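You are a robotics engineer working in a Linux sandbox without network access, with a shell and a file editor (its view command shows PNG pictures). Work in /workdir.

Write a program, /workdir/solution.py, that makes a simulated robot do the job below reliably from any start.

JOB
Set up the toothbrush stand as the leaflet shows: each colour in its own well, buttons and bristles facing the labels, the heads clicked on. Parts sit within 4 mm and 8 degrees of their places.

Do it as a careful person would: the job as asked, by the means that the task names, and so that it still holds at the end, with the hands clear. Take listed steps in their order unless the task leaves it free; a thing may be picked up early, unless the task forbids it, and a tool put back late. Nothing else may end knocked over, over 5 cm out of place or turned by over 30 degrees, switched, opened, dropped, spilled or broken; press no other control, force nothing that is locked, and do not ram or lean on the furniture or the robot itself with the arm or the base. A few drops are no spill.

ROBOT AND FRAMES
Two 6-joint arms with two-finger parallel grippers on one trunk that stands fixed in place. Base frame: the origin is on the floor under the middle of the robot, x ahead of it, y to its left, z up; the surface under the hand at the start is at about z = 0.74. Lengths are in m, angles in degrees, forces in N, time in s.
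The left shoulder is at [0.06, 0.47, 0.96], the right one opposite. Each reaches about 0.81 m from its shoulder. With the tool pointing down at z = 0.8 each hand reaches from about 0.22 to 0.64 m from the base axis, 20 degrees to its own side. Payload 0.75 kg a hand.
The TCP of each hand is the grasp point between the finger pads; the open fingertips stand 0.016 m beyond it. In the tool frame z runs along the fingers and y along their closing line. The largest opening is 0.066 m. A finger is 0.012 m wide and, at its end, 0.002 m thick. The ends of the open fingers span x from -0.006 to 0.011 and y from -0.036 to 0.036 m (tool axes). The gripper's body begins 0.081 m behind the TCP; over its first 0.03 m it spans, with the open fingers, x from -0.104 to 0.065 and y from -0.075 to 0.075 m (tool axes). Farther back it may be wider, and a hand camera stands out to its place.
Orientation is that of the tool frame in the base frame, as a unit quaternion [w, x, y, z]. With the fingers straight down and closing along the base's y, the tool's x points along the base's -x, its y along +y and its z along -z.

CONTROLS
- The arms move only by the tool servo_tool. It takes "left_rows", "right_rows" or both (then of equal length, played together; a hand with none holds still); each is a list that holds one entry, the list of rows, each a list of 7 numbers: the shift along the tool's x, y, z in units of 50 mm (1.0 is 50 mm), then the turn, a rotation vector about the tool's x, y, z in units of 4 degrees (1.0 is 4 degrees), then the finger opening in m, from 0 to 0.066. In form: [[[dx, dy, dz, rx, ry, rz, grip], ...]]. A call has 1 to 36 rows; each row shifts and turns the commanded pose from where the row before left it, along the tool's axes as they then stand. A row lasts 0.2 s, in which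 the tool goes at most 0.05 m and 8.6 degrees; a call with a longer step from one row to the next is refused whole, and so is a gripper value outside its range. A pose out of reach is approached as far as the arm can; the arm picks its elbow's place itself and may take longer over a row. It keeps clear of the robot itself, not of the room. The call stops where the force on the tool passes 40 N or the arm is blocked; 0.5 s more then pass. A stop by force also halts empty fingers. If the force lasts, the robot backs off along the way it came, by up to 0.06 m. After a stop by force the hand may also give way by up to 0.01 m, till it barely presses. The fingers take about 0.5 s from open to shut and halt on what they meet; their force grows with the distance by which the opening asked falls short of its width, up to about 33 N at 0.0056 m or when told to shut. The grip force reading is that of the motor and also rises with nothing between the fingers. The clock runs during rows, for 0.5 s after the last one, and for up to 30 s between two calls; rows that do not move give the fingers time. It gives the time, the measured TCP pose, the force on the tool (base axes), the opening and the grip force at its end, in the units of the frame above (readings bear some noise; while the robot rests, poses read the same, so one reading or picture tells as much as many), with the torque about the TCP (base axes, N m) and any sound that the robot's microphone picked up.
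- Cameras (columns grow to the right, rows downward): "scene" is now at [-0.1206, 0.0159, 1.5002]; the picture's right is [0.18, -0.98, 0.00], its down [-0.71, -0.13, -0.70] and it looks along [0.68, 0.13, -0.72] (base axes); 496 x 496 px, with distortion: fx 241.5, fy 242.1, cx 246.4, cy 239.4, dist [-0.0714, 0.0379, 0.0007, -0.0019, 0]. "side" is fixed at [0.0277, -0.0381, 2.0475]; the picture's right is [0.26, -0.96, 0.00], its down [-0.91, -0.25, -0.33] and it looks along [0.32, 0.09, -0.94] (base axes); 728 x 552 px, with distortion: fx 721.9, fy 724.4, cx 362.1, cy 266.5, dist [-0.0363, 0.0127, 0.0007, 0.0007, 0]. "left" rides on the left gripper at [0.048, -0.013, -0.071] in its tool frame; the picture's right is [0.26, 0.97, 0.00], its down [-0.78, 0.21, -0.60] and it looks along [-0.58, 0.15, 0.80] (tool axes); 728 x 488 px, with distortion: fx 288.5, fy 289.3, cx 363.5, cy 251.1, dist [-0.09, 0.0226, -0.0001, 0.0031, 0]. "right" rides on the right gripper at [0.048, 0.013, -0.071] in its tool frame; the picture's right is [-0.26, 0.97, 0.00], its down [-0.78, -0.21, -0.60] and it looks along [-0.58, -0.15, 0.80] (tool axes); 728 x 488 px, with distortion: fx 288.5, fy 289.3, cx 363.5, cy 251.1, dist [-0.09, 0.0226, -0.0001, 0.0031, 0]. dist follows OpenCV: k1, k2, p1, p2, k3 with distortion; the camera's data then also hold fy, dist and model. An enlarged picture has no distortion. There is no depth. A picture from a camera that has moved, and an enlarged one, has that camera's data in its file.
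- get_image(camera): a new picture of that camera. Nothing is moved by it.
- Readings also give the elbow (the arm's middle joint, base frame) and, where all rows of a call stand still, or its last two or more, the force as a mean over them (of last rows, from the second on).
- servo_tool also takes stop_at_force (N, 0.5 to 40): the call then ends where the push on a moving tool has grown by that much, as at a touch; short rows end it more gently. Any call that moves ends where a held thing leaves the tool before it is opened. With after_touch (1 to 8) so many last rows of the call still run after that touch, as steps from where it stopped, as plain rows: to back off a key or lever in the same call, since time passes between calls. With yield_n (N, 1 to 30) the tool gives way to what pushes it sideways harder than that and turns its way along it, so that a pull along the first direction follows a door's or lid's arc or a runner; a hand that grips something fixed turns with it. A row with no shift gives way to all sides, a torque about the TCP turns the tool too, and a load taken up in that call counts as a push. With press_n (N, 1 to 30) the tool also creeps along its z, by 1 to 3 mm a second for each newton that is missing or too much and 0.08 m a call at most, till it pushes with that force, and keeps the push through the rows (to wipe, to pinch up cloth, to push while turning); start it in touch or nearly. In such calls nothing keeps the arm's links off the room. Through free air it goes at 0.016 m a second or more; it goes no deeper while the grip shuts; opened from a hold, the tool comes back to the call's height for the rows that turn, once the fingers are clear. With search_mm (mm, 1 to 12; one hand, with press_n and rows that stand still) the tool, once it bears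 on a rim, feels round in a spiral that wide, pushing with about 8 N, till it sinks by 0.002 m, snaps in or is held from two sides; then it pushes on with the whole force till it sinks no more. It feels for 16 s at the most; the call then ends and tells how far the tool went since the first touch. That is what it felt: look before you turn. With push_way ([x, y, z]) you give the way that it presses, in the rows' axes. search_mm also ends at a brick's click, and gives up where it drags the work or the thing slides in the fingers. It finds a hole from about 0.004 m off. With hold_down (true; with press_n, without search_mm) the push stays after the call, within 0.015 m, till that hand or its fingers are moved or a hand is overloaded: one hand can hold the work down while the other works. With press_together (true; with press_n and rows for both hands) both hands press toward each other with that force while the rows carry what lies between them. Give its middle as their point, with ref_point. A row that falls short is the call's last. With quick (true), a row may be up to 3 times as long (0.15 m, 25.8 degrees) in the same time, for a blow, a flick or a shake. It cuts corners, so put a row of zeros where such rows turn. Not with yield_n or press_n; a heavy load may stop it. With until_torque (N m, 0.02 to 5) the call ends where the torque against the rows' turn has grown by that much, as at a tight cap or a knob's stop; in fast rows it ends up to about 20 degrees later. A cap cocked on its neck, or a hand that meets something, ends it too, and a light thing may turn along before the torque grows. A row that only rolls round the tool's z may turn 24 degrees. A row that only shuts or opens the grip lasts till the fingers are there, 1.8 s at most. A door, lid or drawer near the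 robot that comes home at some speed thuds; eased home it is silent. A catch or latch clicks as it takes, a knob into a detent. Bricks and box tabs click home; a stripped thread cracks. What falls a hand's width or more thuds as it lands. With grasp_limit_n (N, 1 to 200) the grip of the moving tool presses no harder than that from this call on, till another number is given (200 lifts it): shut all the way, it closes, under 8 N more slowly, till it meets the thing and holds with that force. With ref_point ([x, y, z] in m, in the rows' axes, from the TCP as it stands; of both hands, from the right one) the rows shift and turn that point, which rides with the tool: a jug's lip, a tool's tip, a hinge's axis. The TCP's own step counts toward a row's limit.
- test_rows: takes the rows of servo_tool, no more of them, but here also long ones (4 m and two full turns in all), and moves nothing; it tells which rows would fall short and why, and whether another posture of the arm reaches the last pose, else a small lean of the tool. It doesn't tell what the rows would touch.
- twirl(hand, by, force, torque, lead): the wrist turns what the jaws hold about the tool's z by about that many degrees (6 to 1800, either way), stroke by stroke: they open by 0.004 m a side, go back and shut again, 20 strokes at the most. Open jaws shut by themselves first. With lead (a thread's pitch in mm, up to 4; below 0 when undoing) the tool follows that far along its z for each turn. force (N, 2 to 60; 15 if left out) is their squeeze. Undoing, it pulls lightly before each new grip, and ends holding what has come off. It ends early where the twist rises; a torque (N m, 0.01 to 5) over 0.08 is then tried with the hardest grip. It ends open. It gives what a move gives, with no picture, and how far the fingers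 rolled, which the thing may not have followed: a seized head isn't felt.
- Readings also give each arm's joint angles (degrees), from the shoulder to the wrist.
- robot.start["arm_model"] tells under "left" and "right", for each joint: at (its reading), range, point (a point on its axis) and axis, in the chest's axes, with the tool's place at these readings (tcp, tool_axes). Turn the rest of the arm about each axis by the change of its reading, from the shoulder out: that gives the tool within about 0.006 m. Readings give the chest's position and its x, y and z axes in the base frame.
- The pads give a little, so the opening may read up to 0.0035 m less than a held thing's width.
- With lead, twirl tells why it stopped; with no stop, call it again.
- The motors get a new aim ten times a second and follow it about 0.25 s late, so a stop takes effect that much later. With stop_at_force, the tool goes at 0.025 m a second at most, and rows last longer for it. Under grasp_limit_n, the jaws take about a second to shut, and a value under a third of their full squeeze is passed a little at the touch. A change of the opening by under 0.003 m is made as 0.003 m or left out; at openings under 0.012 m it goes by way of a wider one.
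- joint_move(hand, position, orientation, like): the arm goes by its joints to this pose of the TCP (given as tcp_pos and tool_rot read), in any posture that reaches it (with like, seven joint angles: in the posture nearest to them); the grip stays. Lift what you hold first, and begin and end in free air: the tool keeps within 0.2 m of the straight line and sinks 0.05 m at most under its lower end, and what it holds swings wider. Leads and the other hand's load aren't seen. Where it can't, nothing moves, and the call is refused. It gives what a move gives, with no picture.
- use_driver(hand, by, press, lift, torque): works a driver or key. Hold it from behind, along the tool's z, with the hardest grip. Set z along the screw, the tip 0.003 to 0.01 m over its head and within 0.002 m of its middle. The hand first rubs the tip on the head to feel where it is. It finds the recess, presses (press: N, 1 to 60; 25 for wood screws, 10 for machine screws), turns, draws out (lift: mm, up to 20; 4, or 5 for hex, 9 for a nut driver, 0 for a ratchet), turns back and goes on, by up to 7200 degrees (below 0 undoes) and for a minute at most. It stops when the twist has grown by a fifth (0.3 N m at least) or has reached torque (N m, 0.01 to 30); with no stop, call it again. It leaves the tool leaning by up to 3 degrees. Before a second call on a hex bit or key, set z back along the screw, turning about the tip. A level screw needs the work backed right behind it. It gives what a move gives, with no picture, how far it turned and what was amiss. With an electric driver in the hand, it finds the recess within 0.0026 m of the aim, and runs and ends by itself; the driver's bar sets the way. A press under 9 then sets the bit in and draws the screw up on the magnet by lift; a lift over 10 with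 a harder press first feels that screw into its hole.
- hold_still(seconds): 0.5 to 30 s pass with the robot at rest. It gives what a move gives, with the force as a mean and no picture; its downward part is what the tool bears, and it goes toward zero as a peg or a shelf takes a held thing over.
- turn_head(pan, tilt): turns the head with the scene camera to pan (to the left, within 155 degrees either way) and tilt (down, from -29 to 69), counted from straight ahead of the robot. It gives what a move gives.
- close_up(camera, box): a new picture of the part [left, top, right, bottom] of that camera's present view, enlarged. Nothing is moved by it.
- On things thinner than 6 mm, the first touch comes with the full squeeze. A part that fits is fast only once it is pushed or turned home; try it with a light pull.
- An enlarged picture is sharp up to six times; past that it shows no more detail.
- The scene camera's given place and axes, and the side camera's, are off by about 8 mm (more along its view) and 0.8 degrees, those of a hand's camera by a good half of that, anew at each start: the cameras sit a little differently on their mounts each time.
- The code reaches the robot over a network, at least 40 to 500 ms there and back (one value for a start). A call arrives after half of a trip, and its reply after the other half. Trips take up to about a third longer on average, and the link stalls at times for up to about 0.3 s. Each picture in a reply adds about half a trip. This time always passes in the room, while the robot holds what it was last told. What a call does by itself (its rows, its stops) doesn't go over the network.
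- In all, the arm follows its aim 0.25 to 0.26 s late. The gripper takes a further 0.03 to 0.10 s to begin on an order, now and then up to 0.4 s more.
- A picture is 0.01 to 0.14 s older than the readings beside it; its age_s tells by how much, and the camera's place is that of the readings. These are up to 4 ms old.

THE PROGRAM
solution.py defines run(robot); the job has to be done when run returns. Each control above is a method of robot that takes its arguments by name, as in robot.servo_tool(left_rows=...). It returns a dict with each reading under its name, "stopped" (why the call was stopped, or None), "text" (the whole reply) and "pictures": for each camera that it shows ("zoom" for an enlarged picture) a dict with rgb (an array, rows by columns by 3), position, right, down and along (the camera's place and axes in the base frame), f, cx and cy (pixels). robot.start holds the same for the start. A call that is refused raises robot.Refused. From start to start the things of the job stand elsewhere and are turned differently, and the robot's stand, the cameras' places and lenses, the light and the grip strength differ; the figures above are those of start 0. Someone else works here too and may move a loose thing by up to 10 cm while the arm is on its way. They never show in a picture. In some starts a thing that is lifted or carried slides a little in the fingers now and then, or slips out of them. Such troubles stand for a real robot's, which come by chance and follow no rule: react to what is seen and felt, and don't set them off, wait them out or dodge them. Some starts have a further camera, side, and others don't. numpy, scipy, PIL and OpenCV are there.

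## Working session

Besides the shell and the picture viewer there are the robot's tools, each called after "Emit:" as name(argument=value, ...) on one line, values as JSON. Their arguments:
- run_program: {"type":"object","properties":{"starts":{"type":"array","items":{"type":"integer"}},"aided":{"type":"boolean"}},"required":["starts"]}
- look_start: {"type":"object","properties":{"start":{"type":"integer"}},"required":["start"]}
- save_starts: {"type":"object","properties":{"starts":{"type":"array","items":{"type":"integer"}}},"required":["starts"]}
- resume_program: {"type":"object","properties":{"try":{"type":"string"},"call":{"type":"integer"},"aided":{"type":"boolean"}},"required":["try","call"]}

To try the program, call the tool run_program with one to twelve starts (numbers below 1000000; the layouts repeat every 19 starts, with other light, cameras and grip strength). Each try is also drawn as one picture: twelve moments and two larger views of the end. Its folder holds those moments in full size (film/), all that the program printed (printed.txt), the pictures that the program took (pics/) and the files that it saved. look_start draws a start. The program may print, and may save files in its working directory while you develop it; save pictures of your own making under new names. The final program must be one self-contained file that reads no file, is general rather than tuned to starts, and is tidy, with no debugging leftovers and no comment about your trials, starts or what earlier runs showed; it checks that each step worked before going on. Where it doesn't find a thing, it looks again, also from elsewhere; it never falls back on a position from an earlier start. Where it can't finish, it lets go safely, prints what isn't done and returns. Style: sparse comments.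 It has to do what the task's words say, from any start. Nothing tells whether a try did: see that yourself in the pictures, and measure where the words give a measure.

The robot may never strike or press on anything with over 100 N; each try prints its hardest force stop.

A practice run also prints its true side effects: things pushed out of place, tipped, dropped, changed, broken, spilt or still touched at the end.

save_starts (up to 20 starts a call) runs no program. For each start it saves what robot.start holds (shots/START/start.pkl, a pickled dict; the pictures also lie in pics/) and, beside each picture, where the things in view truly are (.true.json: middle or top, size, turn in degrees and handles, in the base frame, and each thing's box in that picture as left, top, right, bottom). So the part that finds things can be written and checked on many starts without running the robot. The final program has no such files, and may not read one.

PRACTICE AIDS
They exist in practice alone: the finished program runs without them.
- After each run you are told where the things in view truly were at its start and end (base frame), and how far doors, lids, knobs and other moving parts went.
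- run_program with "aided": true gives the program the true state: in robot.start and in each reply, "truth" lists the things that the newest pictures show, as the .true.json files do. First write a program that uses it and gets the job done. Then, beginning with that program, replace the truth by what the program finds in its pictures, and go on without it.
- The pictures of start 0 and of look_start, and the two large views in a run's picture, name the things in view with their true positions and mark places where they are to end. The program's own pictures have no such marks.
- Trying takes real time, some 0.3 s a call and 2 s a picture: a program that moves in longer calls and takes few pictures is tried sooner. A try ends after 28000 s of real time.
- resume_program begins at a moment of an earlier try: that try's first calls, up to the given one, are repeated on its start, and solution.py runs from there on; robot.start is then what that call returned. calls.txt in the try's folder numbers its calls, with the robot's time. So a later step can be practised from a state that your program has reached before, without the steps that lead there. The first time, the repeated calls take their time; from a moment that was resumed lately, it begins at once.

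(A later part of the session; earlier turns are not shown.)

```bash
cd /workdir; cat src/e_arm.py src/b_shapes.py
```

```text
# ---------------------------------------------------------------- the arms

# The command has to lead a joint by its sag plus its friction; both grow with the torque that it bears.
SAG = np.array([0, -0.21, -0.105, -0.75, -0.35, 0])
FRICTION = np.array([0.12, 0.52, 0.28, 0.13, 0.19, 0.13])
LOAD_FRICTION = np.array([0, 0.09, 0, 0, 0, 0])
STIFFNESS = np.array([43, 265, 227, 78, 95, 10.4])
MASSES = ((1, 0.2, 0.8), (2, 0.18, 0.73), (4, 0.1, 0.7))


class Arm:
    def __init__(self, cell, side):
        self.cell, self.side, self.sign = cell, side, 1 if side == "left" else -1
        belief, start = cell.belief, cell.robot.start
        self.mount = shift(0.06, self.sign * 0.47, 0.96)
        self.base = Node(belief, None, self.mount, spread(1.0, 0.05))
        self.offsets = Offsets(belief, [2.2, 0.5, 0.5, 2.2, 2.2, 2.2])
        self.drift = Offsets(belief, [0.08] * 6)
        self.tool = Node(belief, self, cov=spread(0.4, 0.2))
        self.q = self.part = self.hold = self.held_width = self.retreat = None
        self.read(start)
        data = start["pictures"][side]
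        lens = inv(self.pose) @ told_pose(data)
        self.camera = Camera(belief, side, data, self.tool, lens, spread([3, 3, 5], 0.4))
        self.aim, self.opening, self.calibrated, self.claims = self.q, WIDEST, False, []
        self.way, self.learnt = np.zeros(6, int), np.zeros((3, 6))
        self.home = inverse(inv(self.mount) @ shift(0.40, self.sign * 0.55, 1.12) @ slant(self.sign * 14, 45))

    def read(self, reply):
        w, *xyz = reply[self.side + "_tool_rot"]
        self.width = reply[self.side + "_gripper_width"]
        q = inverse(inv(self.mount) @ frame(Rotation.from_quat([*xyz, w]).as_matrix(), reply[self.side + "_tcp_pos"]))
        if self.q is not None:
            self.drift.fade(0.95 * np.exp(-norm(q - self.q) / 40))
        self.q = q

    def frames(self, q):
        return [self.base.T @ T for T in forward(q + self.offsets.value + self.drift.value)]

    @property
    def pose(self):
        return self.frames(self.q)[-1]

    def locate(self):
        frames, J = self.frames(self.q), self.base.locate()[1]
        J[:, self.offsets.slot] = J[:, self.drift.slot] = twists(frames)
        return frames[-1], J

    def tool_at(self, q):
        return self.frames(q)[-1] @ self.tool.T

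    def solve(self, tool):
        """The joint readings at which the tool truly has this pose."""
        return inverse(inv(self.base.T) @ tool @ inv(self.tool.T)) - self.offsets.value - self.drift.value

    def drawn_in(self, tools):
        """These poses, brought in to where the elbow is well bent: a straight arm reads its friction as a push."""
        wrists = apply(tools, -HAND * Z) - place(self.mount)
        return shift(*wrists.T * np.minimum(EASY_REACH / norm(wrists) - 1, 0)) @ tools

    def balls(self, q=None, opening=None, part=None, lens=True):
        """Balls that fill the arm at q, the fingers first, with the part that it carries."""
        frames = self.frames(self.q if q is None else q)
        tool = frames[-1] @ self.tool.T
        finger = FINGER + [0, (opening or max(self.width, self.opening)) / 2, 0, 0]
        hand = [finger, finger * [1, -1, 1, 1], PALM] + [LENS_BALLS * [1, self.sign, 1, 1]] * lens
        groups = [(tool, np.vstack(hand)), (frames[2], FOREARM_BALLS), (frames[1], UPPER_ARM_BALLS)]
        if part is not None:
            groups.append((tool @ part.T, part.balls()))
        centres = np.concatenate([apply(T, balls[:, :3]) for T, balls in groups], -2)
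        radii = np.concatenate([balls[:, 3:] for _, balls in groups])
        return np.concatenate([centres, np.broadcast_to(radii, centres.shape[:-1] + (1,))], -1)

    def lead(self, q):
        frames = forward(q)
        J, torque = twists(frames), np.zeros(6)
        for link, reach, mass in MASSES:
            centre = apply(frames[link], Z * reach)
            torque[:link + 1] += (J.T @ np.r_[-Z, np.cross(centre, -Z)])[:link + 1] * 9.81 * mass
        return SAG * torque + self.way * (FRICTION + LOAD_FRICTION * abs(torque)) + self.learnt[self.way, range(6)]

    def steer(self, step, least=0.02):
        self.way = np.where(abs(step) > least, np.sign(step), self.way).astype(int)

    def learn(self, q):
        self.learnt[self.way, range(6)] += 0.45 * np.clip(q - self.q, -0.6, 0.6)
        self.learnt = np.clip(self.learnt, -1.2, 1.2)

    def send(self, aims, rest=1, **options):
        rows, T = [], forward(self.aim)[-1]
        for goal in forward(np.reshape(aims, (-1, 6)))[-1]:
            step, T = log(inv(T) @ goal), goal
            parts = int(max(norm(step[:3]) / 0.045, np.degrees(norm(step[3:])) / 8)) + 1
            for k in range(parts):
                ahead = Rotation.from_rotvec(-step[3:] * k / parts).apply(step[:3])
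                rows.append([*(ahead / 0.05 / parts), *(np.degrees(step[3:]) / 4 / parts)])
        rows = [[float(v) for v in (*row, self.opening)] for row in rows + [[0] * 6] * rest]
        if len(aims):
            self.aim = aims[-1]
        for first in range(0, len(rows), 36):
            if not self.drive("servo_tool", **{self.side + "_rows": [rows[first:first + 36]]}, **options):
                return False
        return True

    def drive(self, control, **arguments):
        stopped = self.cell.call(control, **arguments)["stopped"]
        if stopped:
            self.aim = self.q
        if self.part is not None and self.width < self.held_width - 3 * MM:
            self.feel()
        return not stopped

    def feel(self):
        """Tells whether the part has left the narrowing fingers, or has only slid to a thinner place."""
        self.cell.call("hold_still", seconds=1.5)
        part, self.held_width = self.part, self.width
        if self.width < 3 * MM:
            self.part, self.claims = None, []
            self.grip(2 * RADIUS[part.kind] * MM + PLAY)
            raise Lost(part)
        part.loosen(part.slack)

    def follow(self, path, pace, **options):
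        """Goes through these joint readings, by at most `pace` metres a row and easing at both ends."""
        corners = np.array([self.q, *path])
        fine = np.vstack([np.linspace(a, b, int(abs(b - a).max()) + 1, endpoint=False)
                          for a, b in zip(corners, corners[1:])] + [corners[-1]])
        marks = apply(forward(fine)[-1], [[0, 0, 0], [0.2, 0, 0], [0, 0, -HAND], [0, 0, 0.1]])
        run = np.r_[0, np.cumsum(norm(np.diff(marks, axis=0)).max(1) + 1e-9)]
        stops = [min(0.001, run[-1] / 2)]
        while stops[-1] < run[-1]:
            stops.append(stops[-1] + min(pace, 0.004 + 0.45 * min(stops[-1], run[-1] - stops[-1])))
        stops = np.array(stops) * run[-1] / stops[-1]
        qs = np.array([np.interp(stops, run, joint) for joint in fine.T]).T
        aims = []
        for before, q, after in zip([self.q, *qs], qs, [*qs[1:], qs[-1]]):
            self.steer(after - q if len(aims) == 0 else q - before)
            aims.append(q + self.lead(q))
        return self.send(aims, **options)

    def line(self, tool, pace=0.012, **options):
        """Takes the tool straight to this pose."""
        start = self.tool.pose
        step = log(inv(start) @ tool)
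        count = int(norm(step[:3]) / 0.01) + 1
        path = self.solve(np.array([start @ exp(step * (k + 1) / count) for k in range(count)]))
        return self.follow(path, pace, **options)

    def jump(self, aim):
        """A short move by the joints, which also pins down the commanded pose."""
        T = self.mount @ forward(aim)[-1]
        *xyz, w = Rotation.from_matrix(T[:3, :3]).as_quat().tolist()
        like = np.insert(aim * [-self.sign, 1, 1, -self.sign, 1, -self.sign], 2, 0)
        before, self.aim = self.aim, aim
        try:
            self.drive("joint_move", hand=self.side, position=place(T).tolist(), orientation=[w, *xyz], like=like.tolist())
        except self.cell.robot.Refused:
            self.aim = before
            self.send([aim])

    def arrive(self, q):
        self.jump(q + self.lead(q))
        self.learn(q)

    def glide(self, tool):
        """A short, straight move in free air."""
        if not self.line(tool):
            raise Setback(f"the {self.side} hand met something")
        self.learn(self.solve(tool))

    def creep(self, tools, free):
        """Goes from the first of these close poses through the others by the joints, which is steadier than rows."""
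        path = self.solve(tools)
        for before, q in zip(path, path[1:]):
            self.steer(q - before)
            self.jump(q + self.lead(q))
            if free:
                self.learn(q)

    def settle(self, tool, point, sideways, upwards=1.5 * MM):
        """Trims the pose in free air till `point` (in the tool's frame) is where it should be."""
        q = self.solve(tool)
        for _ in range(5):
            miss = apply(tool, point) - apply(self.tool.pose, point)
            if norm(miss[:2]) < sideways and abs(miss[2]) < upwards:
                return
            self.steer(q - self.q, np.array([0.06, 0.2, 0.2, 0.25, 0.25, 0.3]))
            self.send([q + self.lead(q)])
            self.learn(q)

    def push(self, tool, point, force, trim):
        """Winds the joints up so that, at this pose, `point` bears straight down with this force."""
        q = self.solve(tool)
        frames = self.frames(q)
        torque = twists(frames).T @ np.r_[-Z, np.cross(apply(tool, point), -Z)] * force
        return self.send([q + self.lead(q) + np.degrees(torque / STIFFNESS) + trim], rest=2)

    def grip(self, opening, **options):
        self.opening = float(np.clip(opening, 0, WIDEST))
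        if not self.send([], rest=3, **options):
            self.send([], rest=3, **options)


def slant(azimuth, tilt):
    """The tool pointing down, tilted outwards along the azimuth, with its camera beneath."""
    return turn(2, azimuth) @ turn(1, 180 - np.asarray(tilt, float))


# ---------------------------------------------------------------- shapes
# Sizes are in mm, with the origin in the middle of a thing's foot and its front towards -y.
# An outline has a row for each edge point: place, tangent, outward direction, paint, gain.

def tint(*rgb):
    return unit(np.array(rgb) - np.mean(rgb))


PAINT = {"pink": tint(165, 80, 120), "blue": tint(30, 85, 160), "green": tint(35, 125, 50),
         "orange": tint(150, 75, 20), "wood": tint(180, 140, 85), "clear": tint(95, 108, 114),
         "light": unit([1, 1, 1]), "dark": -unit([1, 1, 1]), "plain": np.zeros(3), "faint": np.zeros(3)}
COLOURS = ("pink", "blue", "green")
WELLS = (-78, -26, 26, 78)
WELL_Y, WELL_FLOOR, TIMER_FLOOR, STAND_TOP = 4, 6, 10, 26
LABEL_HALF, LABEL_FRONT, LABEL_BACK, LABEL_Z = 19.88, -33.45, -20.55, 26.5
PEGS, BLOCK_TOP = (-45, 0, 45), 10
SHOULDER, COLLAR, HEAD_SEAT, SHAFT_TIP = 150, 158, 159, 182
HEAD_TRAVEL = 14 * MM
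LEAFLET_SLOPE = turn(0, -28)


def edge_rows(points, tangent, outward, paint):
    rows = np.ones((len(points), 13))
    for k, column in enumerate((points, tangent, outward, PAINT[paint])):
        rows[:, 3 * k:3 * k + 3] = column
    return rows


def line(a, b, outward, paint, step=5.0):
    a, b = np.array(a, float), np.array(b, float)
    count = max(1, round(norm(b - a) / step))
    return edge_rows(a + (b - a) * (np.arange(count)[:, None] + 0.5) / count, b - a, outward, paint)


def rectangle(x0, x1, y0, y1, z, paint, step=5.0):
    return np.vstack([line((x0, y, z), (x1, y, z), way * Y, paint, step) for y, way in ((y0, -1), (y1, 1))]
                     + [line((x, y0, z), (x, y1, z), way * X, paint, step) for x, way in ((x0, -1), (x1, 1))])


def moved(T, rows):
    rows = rows.copy()
    rows[:, :9] = (rows[:, :9].reshape(-1, 3) @ T[:3, :3].T).reshape(-1, 9)
    rows[:, :3] += T[:3, 3]
    return rows


def spokes(angles):
    return np.c_[np.cos(angles), np.sin(angles), np.zeros(len(angles))]


def lathe(eye, profile, step):
    """Silhouette and paint borders of a body turned about z; profile: (radius, z, paint up to the next)."""
    corners = np.array([p[:2] for p in profile], float)
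    along = unit(np.diff(corners, axis=0))
    normals = along[:, ::-1] * [1, -1]
    distance, towards = max(norm(eye[:2]), 1e-6), np.arctan2(eye[1], eye[0])
    angles = np.radians(np.arange(7.5, 360, 15))
    out = spokes(towards + angles)
    facing = (normals[:, :1] * (distance * np.cos(angles) - corners[:-1, :1])
              + normals[:, 1:] * (eye[2] - corners[:-1, 1:]))
    rows = [np.empty((0, 13))]
    for i, (r, z, paint) in enumerate(profile[:-1]):
        if paint is None:
            continue
        (r2, z2), (nr, nz) = corners[i + 1], normals[i]
        cosine = (r - nz * (eye[2] - z) / nr) / distance if nr > 1e-6 else 2
        if abs(cosine) < 1 and abs(z2 - z) > 2:
            for side in spokes(towards + np.arccos(cosine) * np.array([-1, 1])):
                rows.append(line(side * r + Z * z, side * r2 + Z * z2, side * nr + Z * nz, paint, step))
        before = profile[i - 1][2] if i else None
        if before is None:
            continue
        points, tangent = out * r + Z * z, np.cross(Z, out)
        if along[i - 1] @ normals[i] > 0.1:
            rim = (facing[i - 1] * facing[i] < 0) & (np.arange(len(out)) % (1 + (r < 7)) == 0)
            mixed = normals[i - 1] * abs(facing[i])[:, None] + normals[i] * abs(facing[i - 1])[:, None]
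            rows.append(edge_rows(points, tangent, out * mixed[:, :1] + Z * mixed[:, 1:], paint)[rim])
        elif before != paint:
            seen = np.minimum(facing[i - 1], facing[i]) > 0.25 * distance
            way, colour = (1, before) if paint == "plain" else (-1, paint)
            rows.append(edge_rows(points, tangent, way * Z, colour)[seen])
    return np.vstack(rows)


def slab(eye, half_x, half_y, bottom, top, corner, fillet, paint, step):
    """Silhouette of a flat box with rounded edges, along its straight stretches."""
    rows = []
    for out, half, length in ((X, half_x, half_y), (-X, half_x, half_y), (Y, half_y, half_x), (-Y, half_y, half_x)):
        along = np.cross(Z, out)
        near = eye @ out > half
        centre = out * (half - fillet) + Z * (bottom + fillet if near else top - fillet)
        normal = unit(np.cross(along, eye - centre))
        normal *= np.sign(normal @ (out + (-Z if near else Z)))
        middle, reach = centre + normal * fillet, along * (length - corner)
        rows.append(line(middle - reach, middle + reach, normal, paint, step))
    return np.vstack(rows)


def stand_outline(eye, _):
    rows = [slab(eye, 112, 40, 2.9, STAND_TOP, 13, 0.5, "light", 8)]
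    for x in WELLS:
        rows.append(rectangle(x - LABEL_HALF, x + LABEL_HALF, LABEL_FRONT, LABEL_BACK, LABEL_Z, "dark", 5.5))
        out = spokes(np.arctan2(eye[1] - WELL_Y, eye[0] - x) + np.radians(np.linspace(-65, 65, 9)))
        radius = 13.35 if x == WELLS[3] else 15.1
        rows.append(edge_rows(out * radius + [x, WELL_Y, STAND_TOP], np.cross(Z, out), out, "dark"))
    return np.vstack(rows)


def block_outline(eye, _):
    return slab(eye, 70, 22, 0, BLOCK_TOP, 4, 1, "wood", 5)


def leaflet_outline(eye, _):
    board = rectangle(-210, 210, 0, 297, 0, "light", 20)
    return moved(shift(y=-96) @ LEAFLET_SLOPE @ turn(0, 90), board)


def handle_outline(eye, handle):
    colour = handle.colour
    rows = [lathe(eye, [(0, 0, "plain"), (13, 0, "plain"), (14, 1, "plain"), (14.05, 29.1, colour), (13.3, 71, colour),
                        (14.05, 119.1, "plain"), (14, 149.2, "plain"), (13.4, 149.8, "plain"), (6, 149.8, "plain"),
                        (6, 156, None), (2.5, 158, "plain"), (2.5, 178.5, "plain"), (1.25, 182, "plain"),
                        (0, 182, None)], 3.5)]
    for side in (-1, 1):
        if handle.faced and unit((eye - [4.7 * side, -14, 0])[:2]) @ unit([0.35 * side, -1]) > 0.45:
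            rows += [line((4.73 * side, -13.55, 94), (4.73 * side, -13.55, 111), -side * X, colour, 2.5),
                     line((0.65 * side, -14.8, 99), (0.65 * side, -14.8, 105), side * X, "dark", 2),
                     line((2.57 * side, -14.1, 125), (2.57 * side, -14.1, 137), side * X, "dark", 4)]
    return np.vstack(rows)


def timer_outline(eye, _):
    return lathe(eye, [(0, 0, "orange"), (12.05, 0, "orange"), (12.05, 22, "orange"), (11.8, 22, "plain"),
                       (11.8, 72, "orange"), (12.05, 72, "orange"), (12.05, 81.2, "orange"), (11.3, 82, "orange"),
                       (0, 82, None)], 2.5)


def ring_outline(eye, ring):
    colour = ring.colour
    return lathe(eye, [(6.45, 0, colour), (11.47, 0.1, colour), (11.47, 8.3, colour), (10.9, 8.85, colour),
                       (7.75, 8.85, "plain"), (6.45, 7.55, "plain"), (6.45, 0, None)], 2.0)


def head_outline(eye, _):
    stem = lathe(eye, [(0, 0, "plain"), (7.05, 0, "plain"), (7.05, 22.9, "plain"), (4, 34.3, "plain"),
                       (3.2, 57, None)], 2.0)
    T = shift(z=65.2) @ turn(0, 90)
    disc = lathe(apply(inv(T), eye), [(0, -3.1, "plain"), (5.25, -3.1, "plain"), (6.5, -1.85, "plain"),
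                                      (6.5, 2.5, "plain"), (5.2, 2.5, "blue"), (5.2, 9, "blue"), (0, 9, None)], 2.0)
    return np.vstack([stem, moved(T, disc)])


def hood_outline(eye, hood):
    """Any faint edge will do to follow a clear hood; to find it, the edges also have to show its tint."""
    band, wall = ("faint", "plain") if hood.found else ("dark", "clear")
    rows = lathe(eye, [(0, 0, band), (14.12, 0, band), (14.12, 7, wall), (14.08, 87.2, wall), (11.55, 90.2, wall),
                       (0, 90.2, None)], 3.0)
    rows[:, 12] = 3.0 if hood.found else np.where(rows[:, 2] < 6.5, 2.0, 4.5)
    return rows


def finger_outline(opening):
    rows = []
    for side in (-1, 1):
        tip, heel = np.array([8.06, side * opening / 2, 15.35]), np.array([-1.6, side * (opening / 2 - 0.2), 14.9])
        outer = tip + side * 1.76 * Y
        rows += [line(tip, heel, Z, "dark", 1.2),
                 line(heel, heel + 30 * np.array([-0.374, side * 0.107, -1]), -X - side * Y, "dark", 1.2),
                 line(outer, outer + 25 * np.array([0.197, side * 0.448, -1]), Z + side * Y, "dark", 1.2)]
    return np.vstack(rows)


def prism(half_x, half_y, corner, low, high, T=np.eye(4)):
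    """An upright solid with a rounded rectangle for its section."""
    T = T @ shift(z=(low + high) / 2)
    T[:3, 3] *= MM
    return T, np.array([half_x - corner, half_y - corner, (high - low) / 2, corner]) * MM


def rod(radius, low, high):
    return prism(radius, radius, radius, low, high)


OUTLINES = {"stand": stand_outline, "block": block_outline, "leaflet": leaflet_outline, "handle": handle_outline,
            "timer": timer_outline, "ring": ring_outline, "head": head_outline, "hood": hood_outline}
SOLIDS = {
    "stand": [prism(112, 40, 12, 0, STAND_TOP)],
    "block": [prism(70, 22, 1, 0, BLOCK_TOP)] + [prism(2.5, 2.5, 2.5, 10, 20, shift(x=x)) for x in PEGS],
    "leaflet": [prism(210, 20, 1, 0, 297, shift(y=-96) @ LEAFLET_SLOPE @ shift(y=20))],
    "handle": [rod(13.7, 0, SHOULDER), rod(6, SHOULDER, COLLAR), rod(2.5, COLLAR, SHAFT_TIP)],
    "timer": [rod(12, 0, 82)],
    "ring": [rod(11.5, 0, 9)],
    "head": [rod(7, 0, 23), rod(3.5, 23, 59), prism(5.6, 5.6, 5.6, -3, 9, shift(z=65.2) @ turn(0, 90))],
    "hood": [rod(14, 0, 90)],
}
HEIGHT = {"stand": 26, "block": 10, "leaflet": 265, "handle": 182, "timer": 82, "ring": 9, "head": 72, "hood": 90}
RADIUS = {"handle": 14, "timer": 12, "ring": 11.5, "head": 7, "hood": 14}
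```

```bash
cd /workdir; cat src/a_geometry.py src/c_belief.py src/d_vision.py
```

```text
"""Sets up the toothbrush stand in the leaflet's order: timer, handles, rings, heads, hoods.

One Kalman filter holds the arms' joint offsets, the cameras' mounts and the pose of every thing.
It is fed by fitting the things' outlines to the edges in the pictures. Grips and paths are planned
against that model, and each step is checked by sight before the next one begins.
"""
import itertools
from collections import namedtuple

import cv2
import numpy as np
from scipy.sparse.csgraph import dijkstra
from scipy.spatial.transform import Rotation

MM = 0.001
TABLE = 0.74
X, Y, Z = np.eye(3)


class Setback(Exception):
    """A step did not work out."""


class Missing(Setback):
    """A search came to nothing."""


class Lost(Setback):
    """A thing is not where it was thought to be."""

    def __init__(self, thing):
        super().__init__(f"the {thing.name} is not where it was")
        self.thing = thing


# ---------------------------------------------------------------- geometry

def norm(v):
    return np.linalg.norm(v, axis=-1)


def unit(v):
    v = np.asarray(v, float)
    return v / np.maximum(norm(v), 1e-12)[..., None]


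def wrap(degrees):
    return (degrees + 180) % 360 - 180


def turn(axis, degrees):
    angle = np.radians(degrees)
    i, j = (axis + 1) % 3, (axis + 2) % 3
    T = np.zeros(np.shape(angle) + (4, 4))
    T[..., axis, axis] = T[..., 3, 3] = 1
    T[..., i, i] = T[..., j, j] = np.cos(angle)
    T[..., j, i], T[..., i, j] = np.sin(angle), -np.sin(angle)
    return T


def shift(x=0.0, y=0.0, z=0.0):
    offset = np.stack(np.broadcast_arrays(x, y, z), -1)
    T = np.broadcast_to(np.eye(4), offset.shape[:-1] + (4, 4)).copy()
    T[..., :3, 3] = offset
    return T


def frame(rotation, position):
    T = shift(*position)
    T[:3, :3] = rotation
    return T


def inv(T):
    out = T.copy()
    out[..., :3, :3] = np.swapaxes(T[..., :3, :3], -1, -2)
    out[..., :3, 3] = -(out[..., :3, :3] @ T[..., :3, 3:])[..., 0]
    return out


def apply(T, points):
    points = np.asarray(points, float)
    offset = T[..., :3, 3] if points.ndim == 1 else T[..., None, :3, 3]
    return points @ np.swapaxes(T[..., :3, :3], -1, -2) + offset


def exp(step):
    return frame(Rotation.from_rotvec(step[3:]).as_matrix(), step[:3])


def log(T):
    return np.r_[T[:3, 3], Rotation.from_matrix(T[:3, :3]).as_rotvec()]


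def adjoint(T):
    R = T[:3, :3]
    return np.block([[R, np.cross(T[:3, 3], R.T).T], [np.zeros((3, 3)), R]])


def heading(v):
    return np.degrees(np.arctan2(v[..., 1], v[..., 0]))


def yaw(T):
    return heading(T[..., :3, 0])


def place(T):
    return T[..., :3, 3]


def lean(T):
    return np.degrees(np.arccos(np.clip(T[..., 2, 2], -1, 1)))


def spread(mm, degrees):
    """Covariance of a pose from the standard deviations of its shifts and turns."""
    return np.diag(np.r_[np.ones(3) * mm * MM, np.radians(np.ones(3) * degrees)] ** 2)


# ---------------------------------------------------------------- the arm's build

UPPER_ARM = np.array([0.06, 0.0, 0.3])
FOREARM = 0.3
HAND = 0.1997
JOINT_AXES = (2, 1, 1, 2, 1, 2)
JOINT_LOW = np.array([-110, -70, 24, -160, 11, -168])
JOINT_HIGH = np.array([110, 66, 160, 160, 120, 168])
EASY_REACH = 0.578
WIDEST, PLAY = 0.066, 0.014


def forward(q):
    """Frames of the six joints and of the tool, from the shoulder."""
    steps = (None, None, shift(*UPPER_ARM), shift(z=FOREARM), None, None)
    T, frames = np.eye(4), []
    for i, (axis, step) in enumerate(zip(JOINT_AXES, steps)):
        T = (T if step is None else T @ step) @ turn(axis, q[..., i])
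        frames.append(T)
    return frames + [T @ shift(z=HAND)]


def inverse(T):
    """Joint angles for a tool pose; the elbow comes out straight where it is out of reach."""
    wrist = T[..., :3, 3] - HAND * T[..., :3, 2]
    upper, crook = norm(UPPER_ARM), np.arctan2(UPPER_ARM[0], UPPER_ARM[2])
    bend = np.arccos(np.clip((norm(wrist) ** 2 - upper ** 2 - FOREARM ** 2) / (2 * upper * FOREARM), -1, 1))
    rise = np.arctan2(norm(wrist[..., :2]), wrist[..., 2])
    rise = rise - np.arctan2(FOREARM * np.sin(bend), upper + FOREARM * np.cos(bend))
    waist, shoulder, elbow = heading(wrist), np.degrees(rise - crook), np.degrees(bend + crook)
    M = inv(turn(2, waist) @ turn(1, shoulder + elbow)) @ T
    twist = np.degrees(np.arctan2(M[..., 2, 1], -M[..., 2, 0]))
    return np.stack([waist, shoulder, elbow, heading(M[..., :3, 2]), lean(M), twist], -1)


def blend(a, b, share):
    """Postures between two, in which the tool swings round the vertical rather than tumbling."""
    q = a + share[:, None] * (b - a)
    tools = forward(np.array([a, b]))[-1]
    azimuth = heading(tools[:, :3, 1]) - 90
    swing, level = wrap(azimuth - [a[0], b[0]]), turn(2, -azimuth) @ tools
    T = turn(2, q[:, 0] + swing[0] + share * (swing[1] - swing[0])) @ level[0]
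    T[:, :3, :3] = T[:, :3, :3] @ Rotation.from_rotvec(share[:, None] * log(inv(level[0]) @ level[1])[3:]).as_matrix()
    T[:, :3, 3] = place(forward(q)[3]) + HAND * T[:, :3, 2]
    return inverse(T)


def twists(frames):
    """Each joint's motion per radian, as columns (velocity at the origin, turn)."""
    axes = np.array([T[:3, axis] for T, axis in zip(frames, JOINT_AXES)])
    return np.c_[np.cross([T[:3, 3] for T in frames[:6]], axes), axes].T


def finger_balls():
    """Balls (x, y, z, radius in mm) that fill the finger on the +y side of a shut gripper."""
    balls = []
    for back in (1, 4, 8, 13, 19, 26, 35, 46, 59):
        radius = 0.9 + 0.17 * back
        low, high = -3 - 0.4 * back + radius, 9 + (0.2 if back < 50 else 0.3) * back - radius
        balls += [(x, 0.107 * back + radius, 16 - back, radius) for x in np.linspace(low, high, 3 + (back < 20))]
    return balls + [(x, 24, z, 18) for x in (-10, 8) for z in (-62, -80)]


FINGER = np.array(finger_balls()) * MM
PALM = np.array([(x, y, -94, 14) for x in (-20, 0, 20) for y in range(-63, 64, 21)]
                + [(-10, 0, -120, 36), (0, 0, -160, 38), (0, 0, -200, 38),
                   (-55, 0, -125, 24), (-88, 0, -112, 33)]) * MM
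LENS_BALLS = np.array([(53, -14, -80, 17), (32, -8, -86, 9)]) * MM
FOREARM_BALLS = np.array([(0, 0, z, 36) for z in range(0, 280, 45)]) * MM
UPPER_ARM_BALLS = np.array([(0, 0, z, 48) for z in range(0, 301, 60)]) * MM


# ---------------------------------------------------------------- the filter

class Belief:
    """Kalman filter over the small errors of many six-fold unknowns."""

    SIZE = 6 * 32

    def __init__(self):
        self.P = np.zeros((self.SIZE, self.SIZE))
        self.members = []

    def enrol(self, member):
        self.members.append(member)
        return slice(6 * len(self.members) - 6, 6 * len(self.members))

    def fade(self, slot, keep, noise):
        self.P[slot] *= keep
        self.P[:, slot] *= keep
        self.P[slot, slot] += noise

    def relate(self, viewer, node):
        """The node's pose as the viewer has it, and how that hangs on the unknowns."""
        (A, JA), (B, JB) = viewer.locate(), node.locate()
        return inv(A) @ B, adjoint(inv(B)) @ (JB - JA)

    def correct(self, H, weight, pull):
        PH = self.P @ H.T
        gain = PH @ np.linalg.inv(np.eye(6) + weight @ H @ PH)
        step = gain @ pull
        self.P -= gain @ weight @ PH.T
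        self.P = (self.P + self.P.T) / 2
        for member in self.members:
            member.nudge(step[member.slot])


class Offsets:
    """How far six joints truly stand from their readings, in degrees."""

    def __init__(self, belief, degrees):
        self.belief, self.slot = belief, belief.enrol(self)
        self.value, self.cov = np.zeros(6), np.diag(np.radians(degrees) ** 2)
        self.fade(0)

    def fade(self, keep):
        self.value *= keep
        self.belief.fade(self.slot, keep, (1 - keep ** 2) * self.cov)

    def nudge(self, step):
        self.value += np.degrees(step)


class Node:
    """A frame with an uncertain pose on its parent (or in the room)."""

    def __init__(self, belief, parent=None, T=np.eye(4), cov=0):
        self.belief, self.slot = belief, belief.enrol(self)
        self.put(parent, T, cov)

    def put(self, parent, T, cov):
        self.parent, self.T = parent, T
        self.belief.fade(self.slot, 0, cov)

    def loosen(self, cov):
        self.belief.fade(self.slot, 1, cov)

    def nudge(self, step):
        self.T = self.T @ exp(step)

    @property
    def pose(self):
        return self.T if self.parent is None else self.parent.pose @ self.T

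    def locate(self):
        T, J = (np.eye(4), np.zeros((6, Belief.SIZE))) if self.parent is None else self.parent.locate()
        T = T @ self.T
        J[:, self.slot] += adjoint(T)
        return T, J


LIFT = 25 * MM


class Thing(Node):
    def __init__(self, table, kind, colour=None):
        super().__init__(table.belief, table)
        self.kind, self.colour = kind, colour
        self.name = f"{colour} {kind}" if colour else kind
        self.height = HEIGHT[kind] * MM
        self.found = self.strayed = self.fallen = False
        self.faced = kind != "handle"
        self.slack, self.lift, self.tries = 0, LIFT, 0

    @property
    def known(self):
        return self.found and (self.parent.known if isinstance(self.parent, Thing) else True)

    def rest(self, parent, T, cov, slack, lift=LIFT):
        """Notes where it now is, how far it might stray from there, and how high it has to go to come free."""
        self.put(parent, T, cov)
        self.found, self.slack, self.lift = True, slack, lift

    def jostle(self):
        """Allows for the little that a touch may have moved it."""
        self.loosen(self.slack * (0.08 if isinstance(self.parent, Thing) else 0.01))

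    def yaw_doubt(self):
        return np.degrees(np.sqrt(self.belief.P[self.slot, self.slot][5, 5]))

    def outline(self, eye):
        rows = OUTLINES[self.kind](eye / MM, self)
        rows[:, :3] *= MM
        return rows

    def solids(self, pose=None):
        pose = self.pose if pose is None else pose
        return [(pose @ T, size) for T, size in SOLIDS[self.kind]]

    def corners(self):
        signs = np.array(list(itertools.product((-1, 1), repeat=3)))
        return np.vstack([apply(T, signs * (size[:3] + [size[3], size[3], 0])) for T, size in self.solids()])

    def balls(self):
        """Balls along a part's axis, in its own frame."""
        radius = RADIUS[self.kind] * MM
        if self.kind == "ring":
            return np.c_[spokes(np.arange(8) * np.pi / 4) * 6.5 * MM + Z * 4.5 * MM, np.full(8, 4.5 * MM)]
        z = np.linspace(0.7 * radius, self.height - 0.7 * radius, round(self.height / radius))
        return np.c_[0 * z, 0 * z, z, np.full(len(z), radius)]


def distance(points, solids, reach):
    """Signed distance of each point from the nearest solid, as far as `reach`."""
    flat = points.reshape(-1, 3)
    x, y, z = np.ascontiguousarray(flat.T, np.float32)
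    nearest = np.full(len(flat), reach)
    for T, size in solids:
        half = abs(T[:3, :3]) @ (size[:3] + [size[3], size[3], 0]) + reach
        low, high = (T[:3, 3] - half).astype(np.float32), (T[:3, 3] + half).astype(np.float32)
        close = np.flatnonzero((z < high[2]) & (x > low[0]) & (x < high[0]) & (y > low[1]) & (y < high[1]))
        if len(close):
            p = abs((flat[close] - T[:3, 3]) @ T[:3, :3]) - size[:3]
            across = np.hypot(np.maximum(p[:, 0], 0), np.maximum(p[:, 1], 0)) - size[3]
            across += np.minimum(np.maximum(p[:, 0], p[:, 1]), 0)
            outside = np.hypot(np.maximum(across, 0), np.maximum(p[:, 2], 0))
            nearest[close] = np.minimum(nearest[close], outside + np.minimum(np.maximum(across, p[:, 2]), 0))
    return nearest.reshape(points.shape[:-1])


def clearance(balls, solids):
    """The least gap between each set of balls and the solids."""
    return (distance(balls[..., :3], solids, 0.08) - balls[..., 3]).min(-1)


def in_sight(eye, points, solids, balls):
    """Which points the eye sees past the solids and balls."""
    length = norm(eye - points)
    rays = (eye - points) / length[:, None]
    steps = np.r_[1.5, 3, 5, 8, 12, np.arange(17, 320, 8)] * MM
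    samples = points[:, None] + rays[:, None] * np.minimum(steps, length[:, None])[..., None]
    seen = distance(samples, solids, MM).min(1) > -0.7 * MM
    offset = balls[:, :3] - points[:, None]
    reach = np.clip((offset * rays[:, None]).sum(-1), 0, length[:, None])
    return seen & (norm(offset - reach[..., None] * rays[:, None]) > balls[:, 3] + MM).all(1)


# ---------------------------------------------------------------- vision

EDGE_CONTRAST = 12.0
RANDOM = np.random.default_rng(0)


def told_pose(data):
    u, _, v = np.linalg.svd(np.c_[data["right"], data["down"], data["along"]])
    return frame(u @ v, data["position"])


class Camera(Node):
    def __init__(self, belief, name, data, parent, T, cov):
        super().__init__(belief, parent, T, cov)
        self.name = name
        self.lens = np.array([[data["f"], 0, data["cx"]], [0, data["f"], data["cy"]], [0, 0, 1]])
        self.size = np.array(data["rgb"].shape[1::-1], float)
        rgb = data["rgb"].reshape(-1, 3).astype(float)
        rgb = rgb[(rgb.min(1) > 45) & (rgb.max(1) < 240)]
        self.balance = 1 / np.median(rgb / rgb.mean(1, keepdims=True), axis=0)

    def box(self, points, pad=0.012):
        """The part of the view that holds these points of the room."""
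        p = apply(inv(self.pose), points)
        p[:, 2] = np.maximum(p[:, 2], 0.03)
        xy = p[:, :2] / p[:, 2:]
        xy /= (1 + 0.12 * np.minimum(norm(xy), 1.5) ** 2)[:, None] ** 0.6
        uv, margin = xy * self.lens[0, 0] + self.lens[:2, 2], pad * self.lens[0, 0] / p[:, 2:]
        low, high = np.clip((uv - margin).min(0), 0, self.size), np.clip((uv + margin).max(0), 0, self.size)
        half = self.size / 2 * np.clip(((high - low) / self.size).max(), 1 / 6, 0.99)
        middle = np.clip((low + high) / 2, half + 1, self.size - half - 1)
        return [int(round(v)) for v in (*(middle - half), *(middle + half))]


class Picture:
    """An enlarged picture, which has no distortion."""

    def __init__(self, camera, data):
        self.camera, self.f, self.centre = camera, data["f"], np.array([data["cx"], data["cy"]])
        self.image = cv2.GaussianBlur((data["rgb"] * camera.balance).astype(np.float32), (0, 0), 0.8)
        self.size = np.array(self.image.shape[1::-1])
        self.levels = {}

    def pixels(self, points):
        return points[..., :2] / np.maximum(points[..., 2:], 0.01) * self.f + self.centre

    def holds(self, uv):
        return ((uv > 3) & (uv < self.size - 4)).all(-1)

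    def at(self, image, points):
        at = np.clip(self.pixels(points).round().astype(int), 0, self.size - 1)
        return image[at[..., 1], at[..., 0]]

    def colours(self, uv):
        grid = uv.reshape(len(uv), -1, 2).astype(np.float32)
        found = cv2.remap(self.image, grid, None, cv2.INTER_LINEAR, borderMode=cv2.BORDER_REPLICATE)
        return found.reshape(uv.shape[:-1] + (3,))

    def normals(self, T, rows):
        """Pixels of an outline at pose T before the camera, its outward normals, and the pixels' derivatives."""
        p = apply(T, rows[:, :3])
        lens = np.zeros((len(p), 2, 3))
        lens[:, 0, 0] = lens[:, 1, 1] = 1
        lens[:, :, 2] = -p[:, :2] / p[:, 2:]
        lens = (lens * self.f / p[:, 2:, None]) @ T[:3, :3]
        normal = unit((lens @ rows[:, 3:6, None])[..., 0])[:, ::-1] * [1, -1]
        normal *= np.sign(((lens @ rows[:, 6:9, None])[..., 0] * normal).sum(1))[:, None]
        return self.pixels(p), normal, np.concatenate([lens, np.cross(rows[:, None, :3], lens)], -1)

    def evidence(self, uv, normal, rows, blur):
        """How well, from 0 to 1, the picture shows each edge at these pixels, when blurred by so many pixels."""
        level = int(np.clip(round(np.log2(max(blur, 1))), 0, 4))
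        if level not in self.levels:
            image = self.image
            for _ in range(level):
                image = cv2.pyrDown(image)
            image = cv2.GaussianBlur(image, (0, 0), 0.7)
            self.levels[level] = np.stack([cv2.Sobel(image, -1, 1 - k, k, scale=0.3) for k in (0, 1)], 2)
        slopes = self.levels[level]
        at = np.clip(np.round(uv / 2 ** level).astype(int), 0, np.array(slopes.shape[1::-1]) - 1)
        slope = slopes[at[..., 1], at[..., 0]]
        n = normal.astype(np.float32)[..., None]
        across = slope[..., 0, :] * n[:, 0] + slope[..., 1, :] * n[:, 1]
        along = slope[..., 0, :] * n[:, 1] - slope[..., 1, :] * n[:, 0]
        strength = np.maximum(response(across, rows) - np.maximum(response(along, rows), response(-along, rows)), 0)
        return strength / (strength + 0.6) * self.holds(uv)


def response(slope, rows):
    """Strength of an outward colour slope as the edge of each row's paint."""
    paint = rows[:, 9:12].astype(np.float32)
    painted = np.maximum(-np.einsum("...ij,ij->...i", slope, paint), 0)
    plain = np.sqrt(np.einsum("...j,...j->...", slope, slope))
    return np.where(paint.any(1), painted, plain) * (rows[:, 12] / EDGE_CONTRAST).astype(np.float32)


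class Fit:
    """Fits an outline to a picture, from the pose T before the camera and its covariance."""

    def __init__(self, picture, outline, T, cov):
        self.picture, self.expected, self.T = picture, T, T
        self.cov = cov + spread(0.02, 0.005)
        self.prior = np.linalg.inv(self.cov)
        self.quality = self.count = self.surprise = 0
        for step in (self.search, self.refine, self.refine):
            self.rows = outline(self.T)
            if len(self.rows) < 10:
                self.quality = 0
                break
            step()

    def search(self):
        cov = self.cov
        for _ in range(7):
            rows = self.rows[::1 + len(self.rows) // 130]
            uv, normal, J = self.picture.normals(self.T, rows)
            across = (normal[:, None] @ J)[:, 0]
            scatter = np.sqrt(np.percentile(((across @ cov) * across).sum(1), 70))
            if scatter < 0.8:
                break
            steps = RANDOM.standard_normal((1200, 6)) @ np.linalg.cholesky(cov).T
            steps[0] = 0
            total = steps + log(inv(self.expected) @ self.T)
            shown = self.picture.evidence(uv + np.moveaxis(J @ steps.T, 2, 0), normal, rows, scatter / 3)
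            score = 60 * shown.mean(1) - 0.5 * ((total @ self.prior) * total).sum(1)
            best = steps[np.argsort(-score)[:25]]
            self.T = self.T @ exp(best[np.argmin(norm((best[:5] - np.median(best[:5], 0)) @ across.T))])
            cov = 0.8 * np.cov(best.T) + 0.08 * cov

    def refine(self):
        rows, reach = self.rows, 6
        uv, normal, J = self.picture.normals(self.T, rows)
        J = (normal[:, None] @ J)[:, 0]
        tangent, steps = normal[:, ::-1] * [1, -1], np.arange(-reach - 1, reach + 2)
        grid = (uv[:, None, None] + normal[:, None, None] * steps[:, None, None]
                + tangent[:, None, None] * np.array([-2.4, -1.2, 0, 1.2, 2.4])[:, None])
        profile = self.picture.colours(grid).mean(2)
        strength = response(np.swapaxes(profile[:, 2:] - profile[:, :-2], 0, 1), rows).T
        left, middle, right = strength[:, :-2], strength[:, 1:-1], strength[:, 2:]
        peak = (middle >= left) & (middle > right) & (middle > 0.35)
        place = steps[2:-2] + 0.5 * (left - right) / np.minimum(left - 2 * middle + right, -1e-6)
        merit = peak * middle / (middle + 1)
        start, step, each = log(inv(self.expected) @ self.T), np.zeros(6), np.arange(len(rows))
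        for width in (2.5, 1.6, 1.0, 0.7, 0.7):
            likely = merit / (1 + ((place - (J @ step)[:, None]) / width) ** 2) ** 2
            chosen = likely.argmax(1)
            found, trust = place[each, chosen], likely[each, chosen] / 0.5 ** 2
            weight = J.T @ (J * trust[:, None])
            step = np.linalg.solve(weight + self.prior, J.T @ (trust * found) - self.prior @ start)
        self.miss = np.where(peak[each, chosen], found - J @ step, np.inf)
        self.count = int((abs(self.miss) < 1.2).sum())
        self.quality = self.count / len(rows)
        self.weight, self.pull = weight, J.T @ (trust * found) + weight @ start
        self.T = self.T @ exp(step)
        self.surprise = (start + step) @ self.prior @ (start + step)

    def merit(self):
        return self.quality - self.surprise / 300

    def tell(self, belief, H):
        """Passes the fit on to the filter, allowing for errors that all its edges share."""
        middle = self.rows[:, :3].mean(0)
        ray = apply(inv(self.T), np.zeros(3)) - middle
        size = np.sqrt(((self.rows[:, :3] - middle) ** 2).sum(1).mean())
        blur = np.hypot(0.08 * MM, 0.25 * norm(ray) / self.picture.f)
        shared = spread(blur / MM, np.degrees(1.5 * blur / size))
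        shared[:3, :3] += np.outer(ray, ray) * (blur / size) ** 2
        A = adjoint(shift(*middle))
        damp = np.linalg.inv(np.eye(6) + self.weight @ A @ shared @ A.T)
        belief.correct(H, damp @ self.weight, damp @ self.pull)
```

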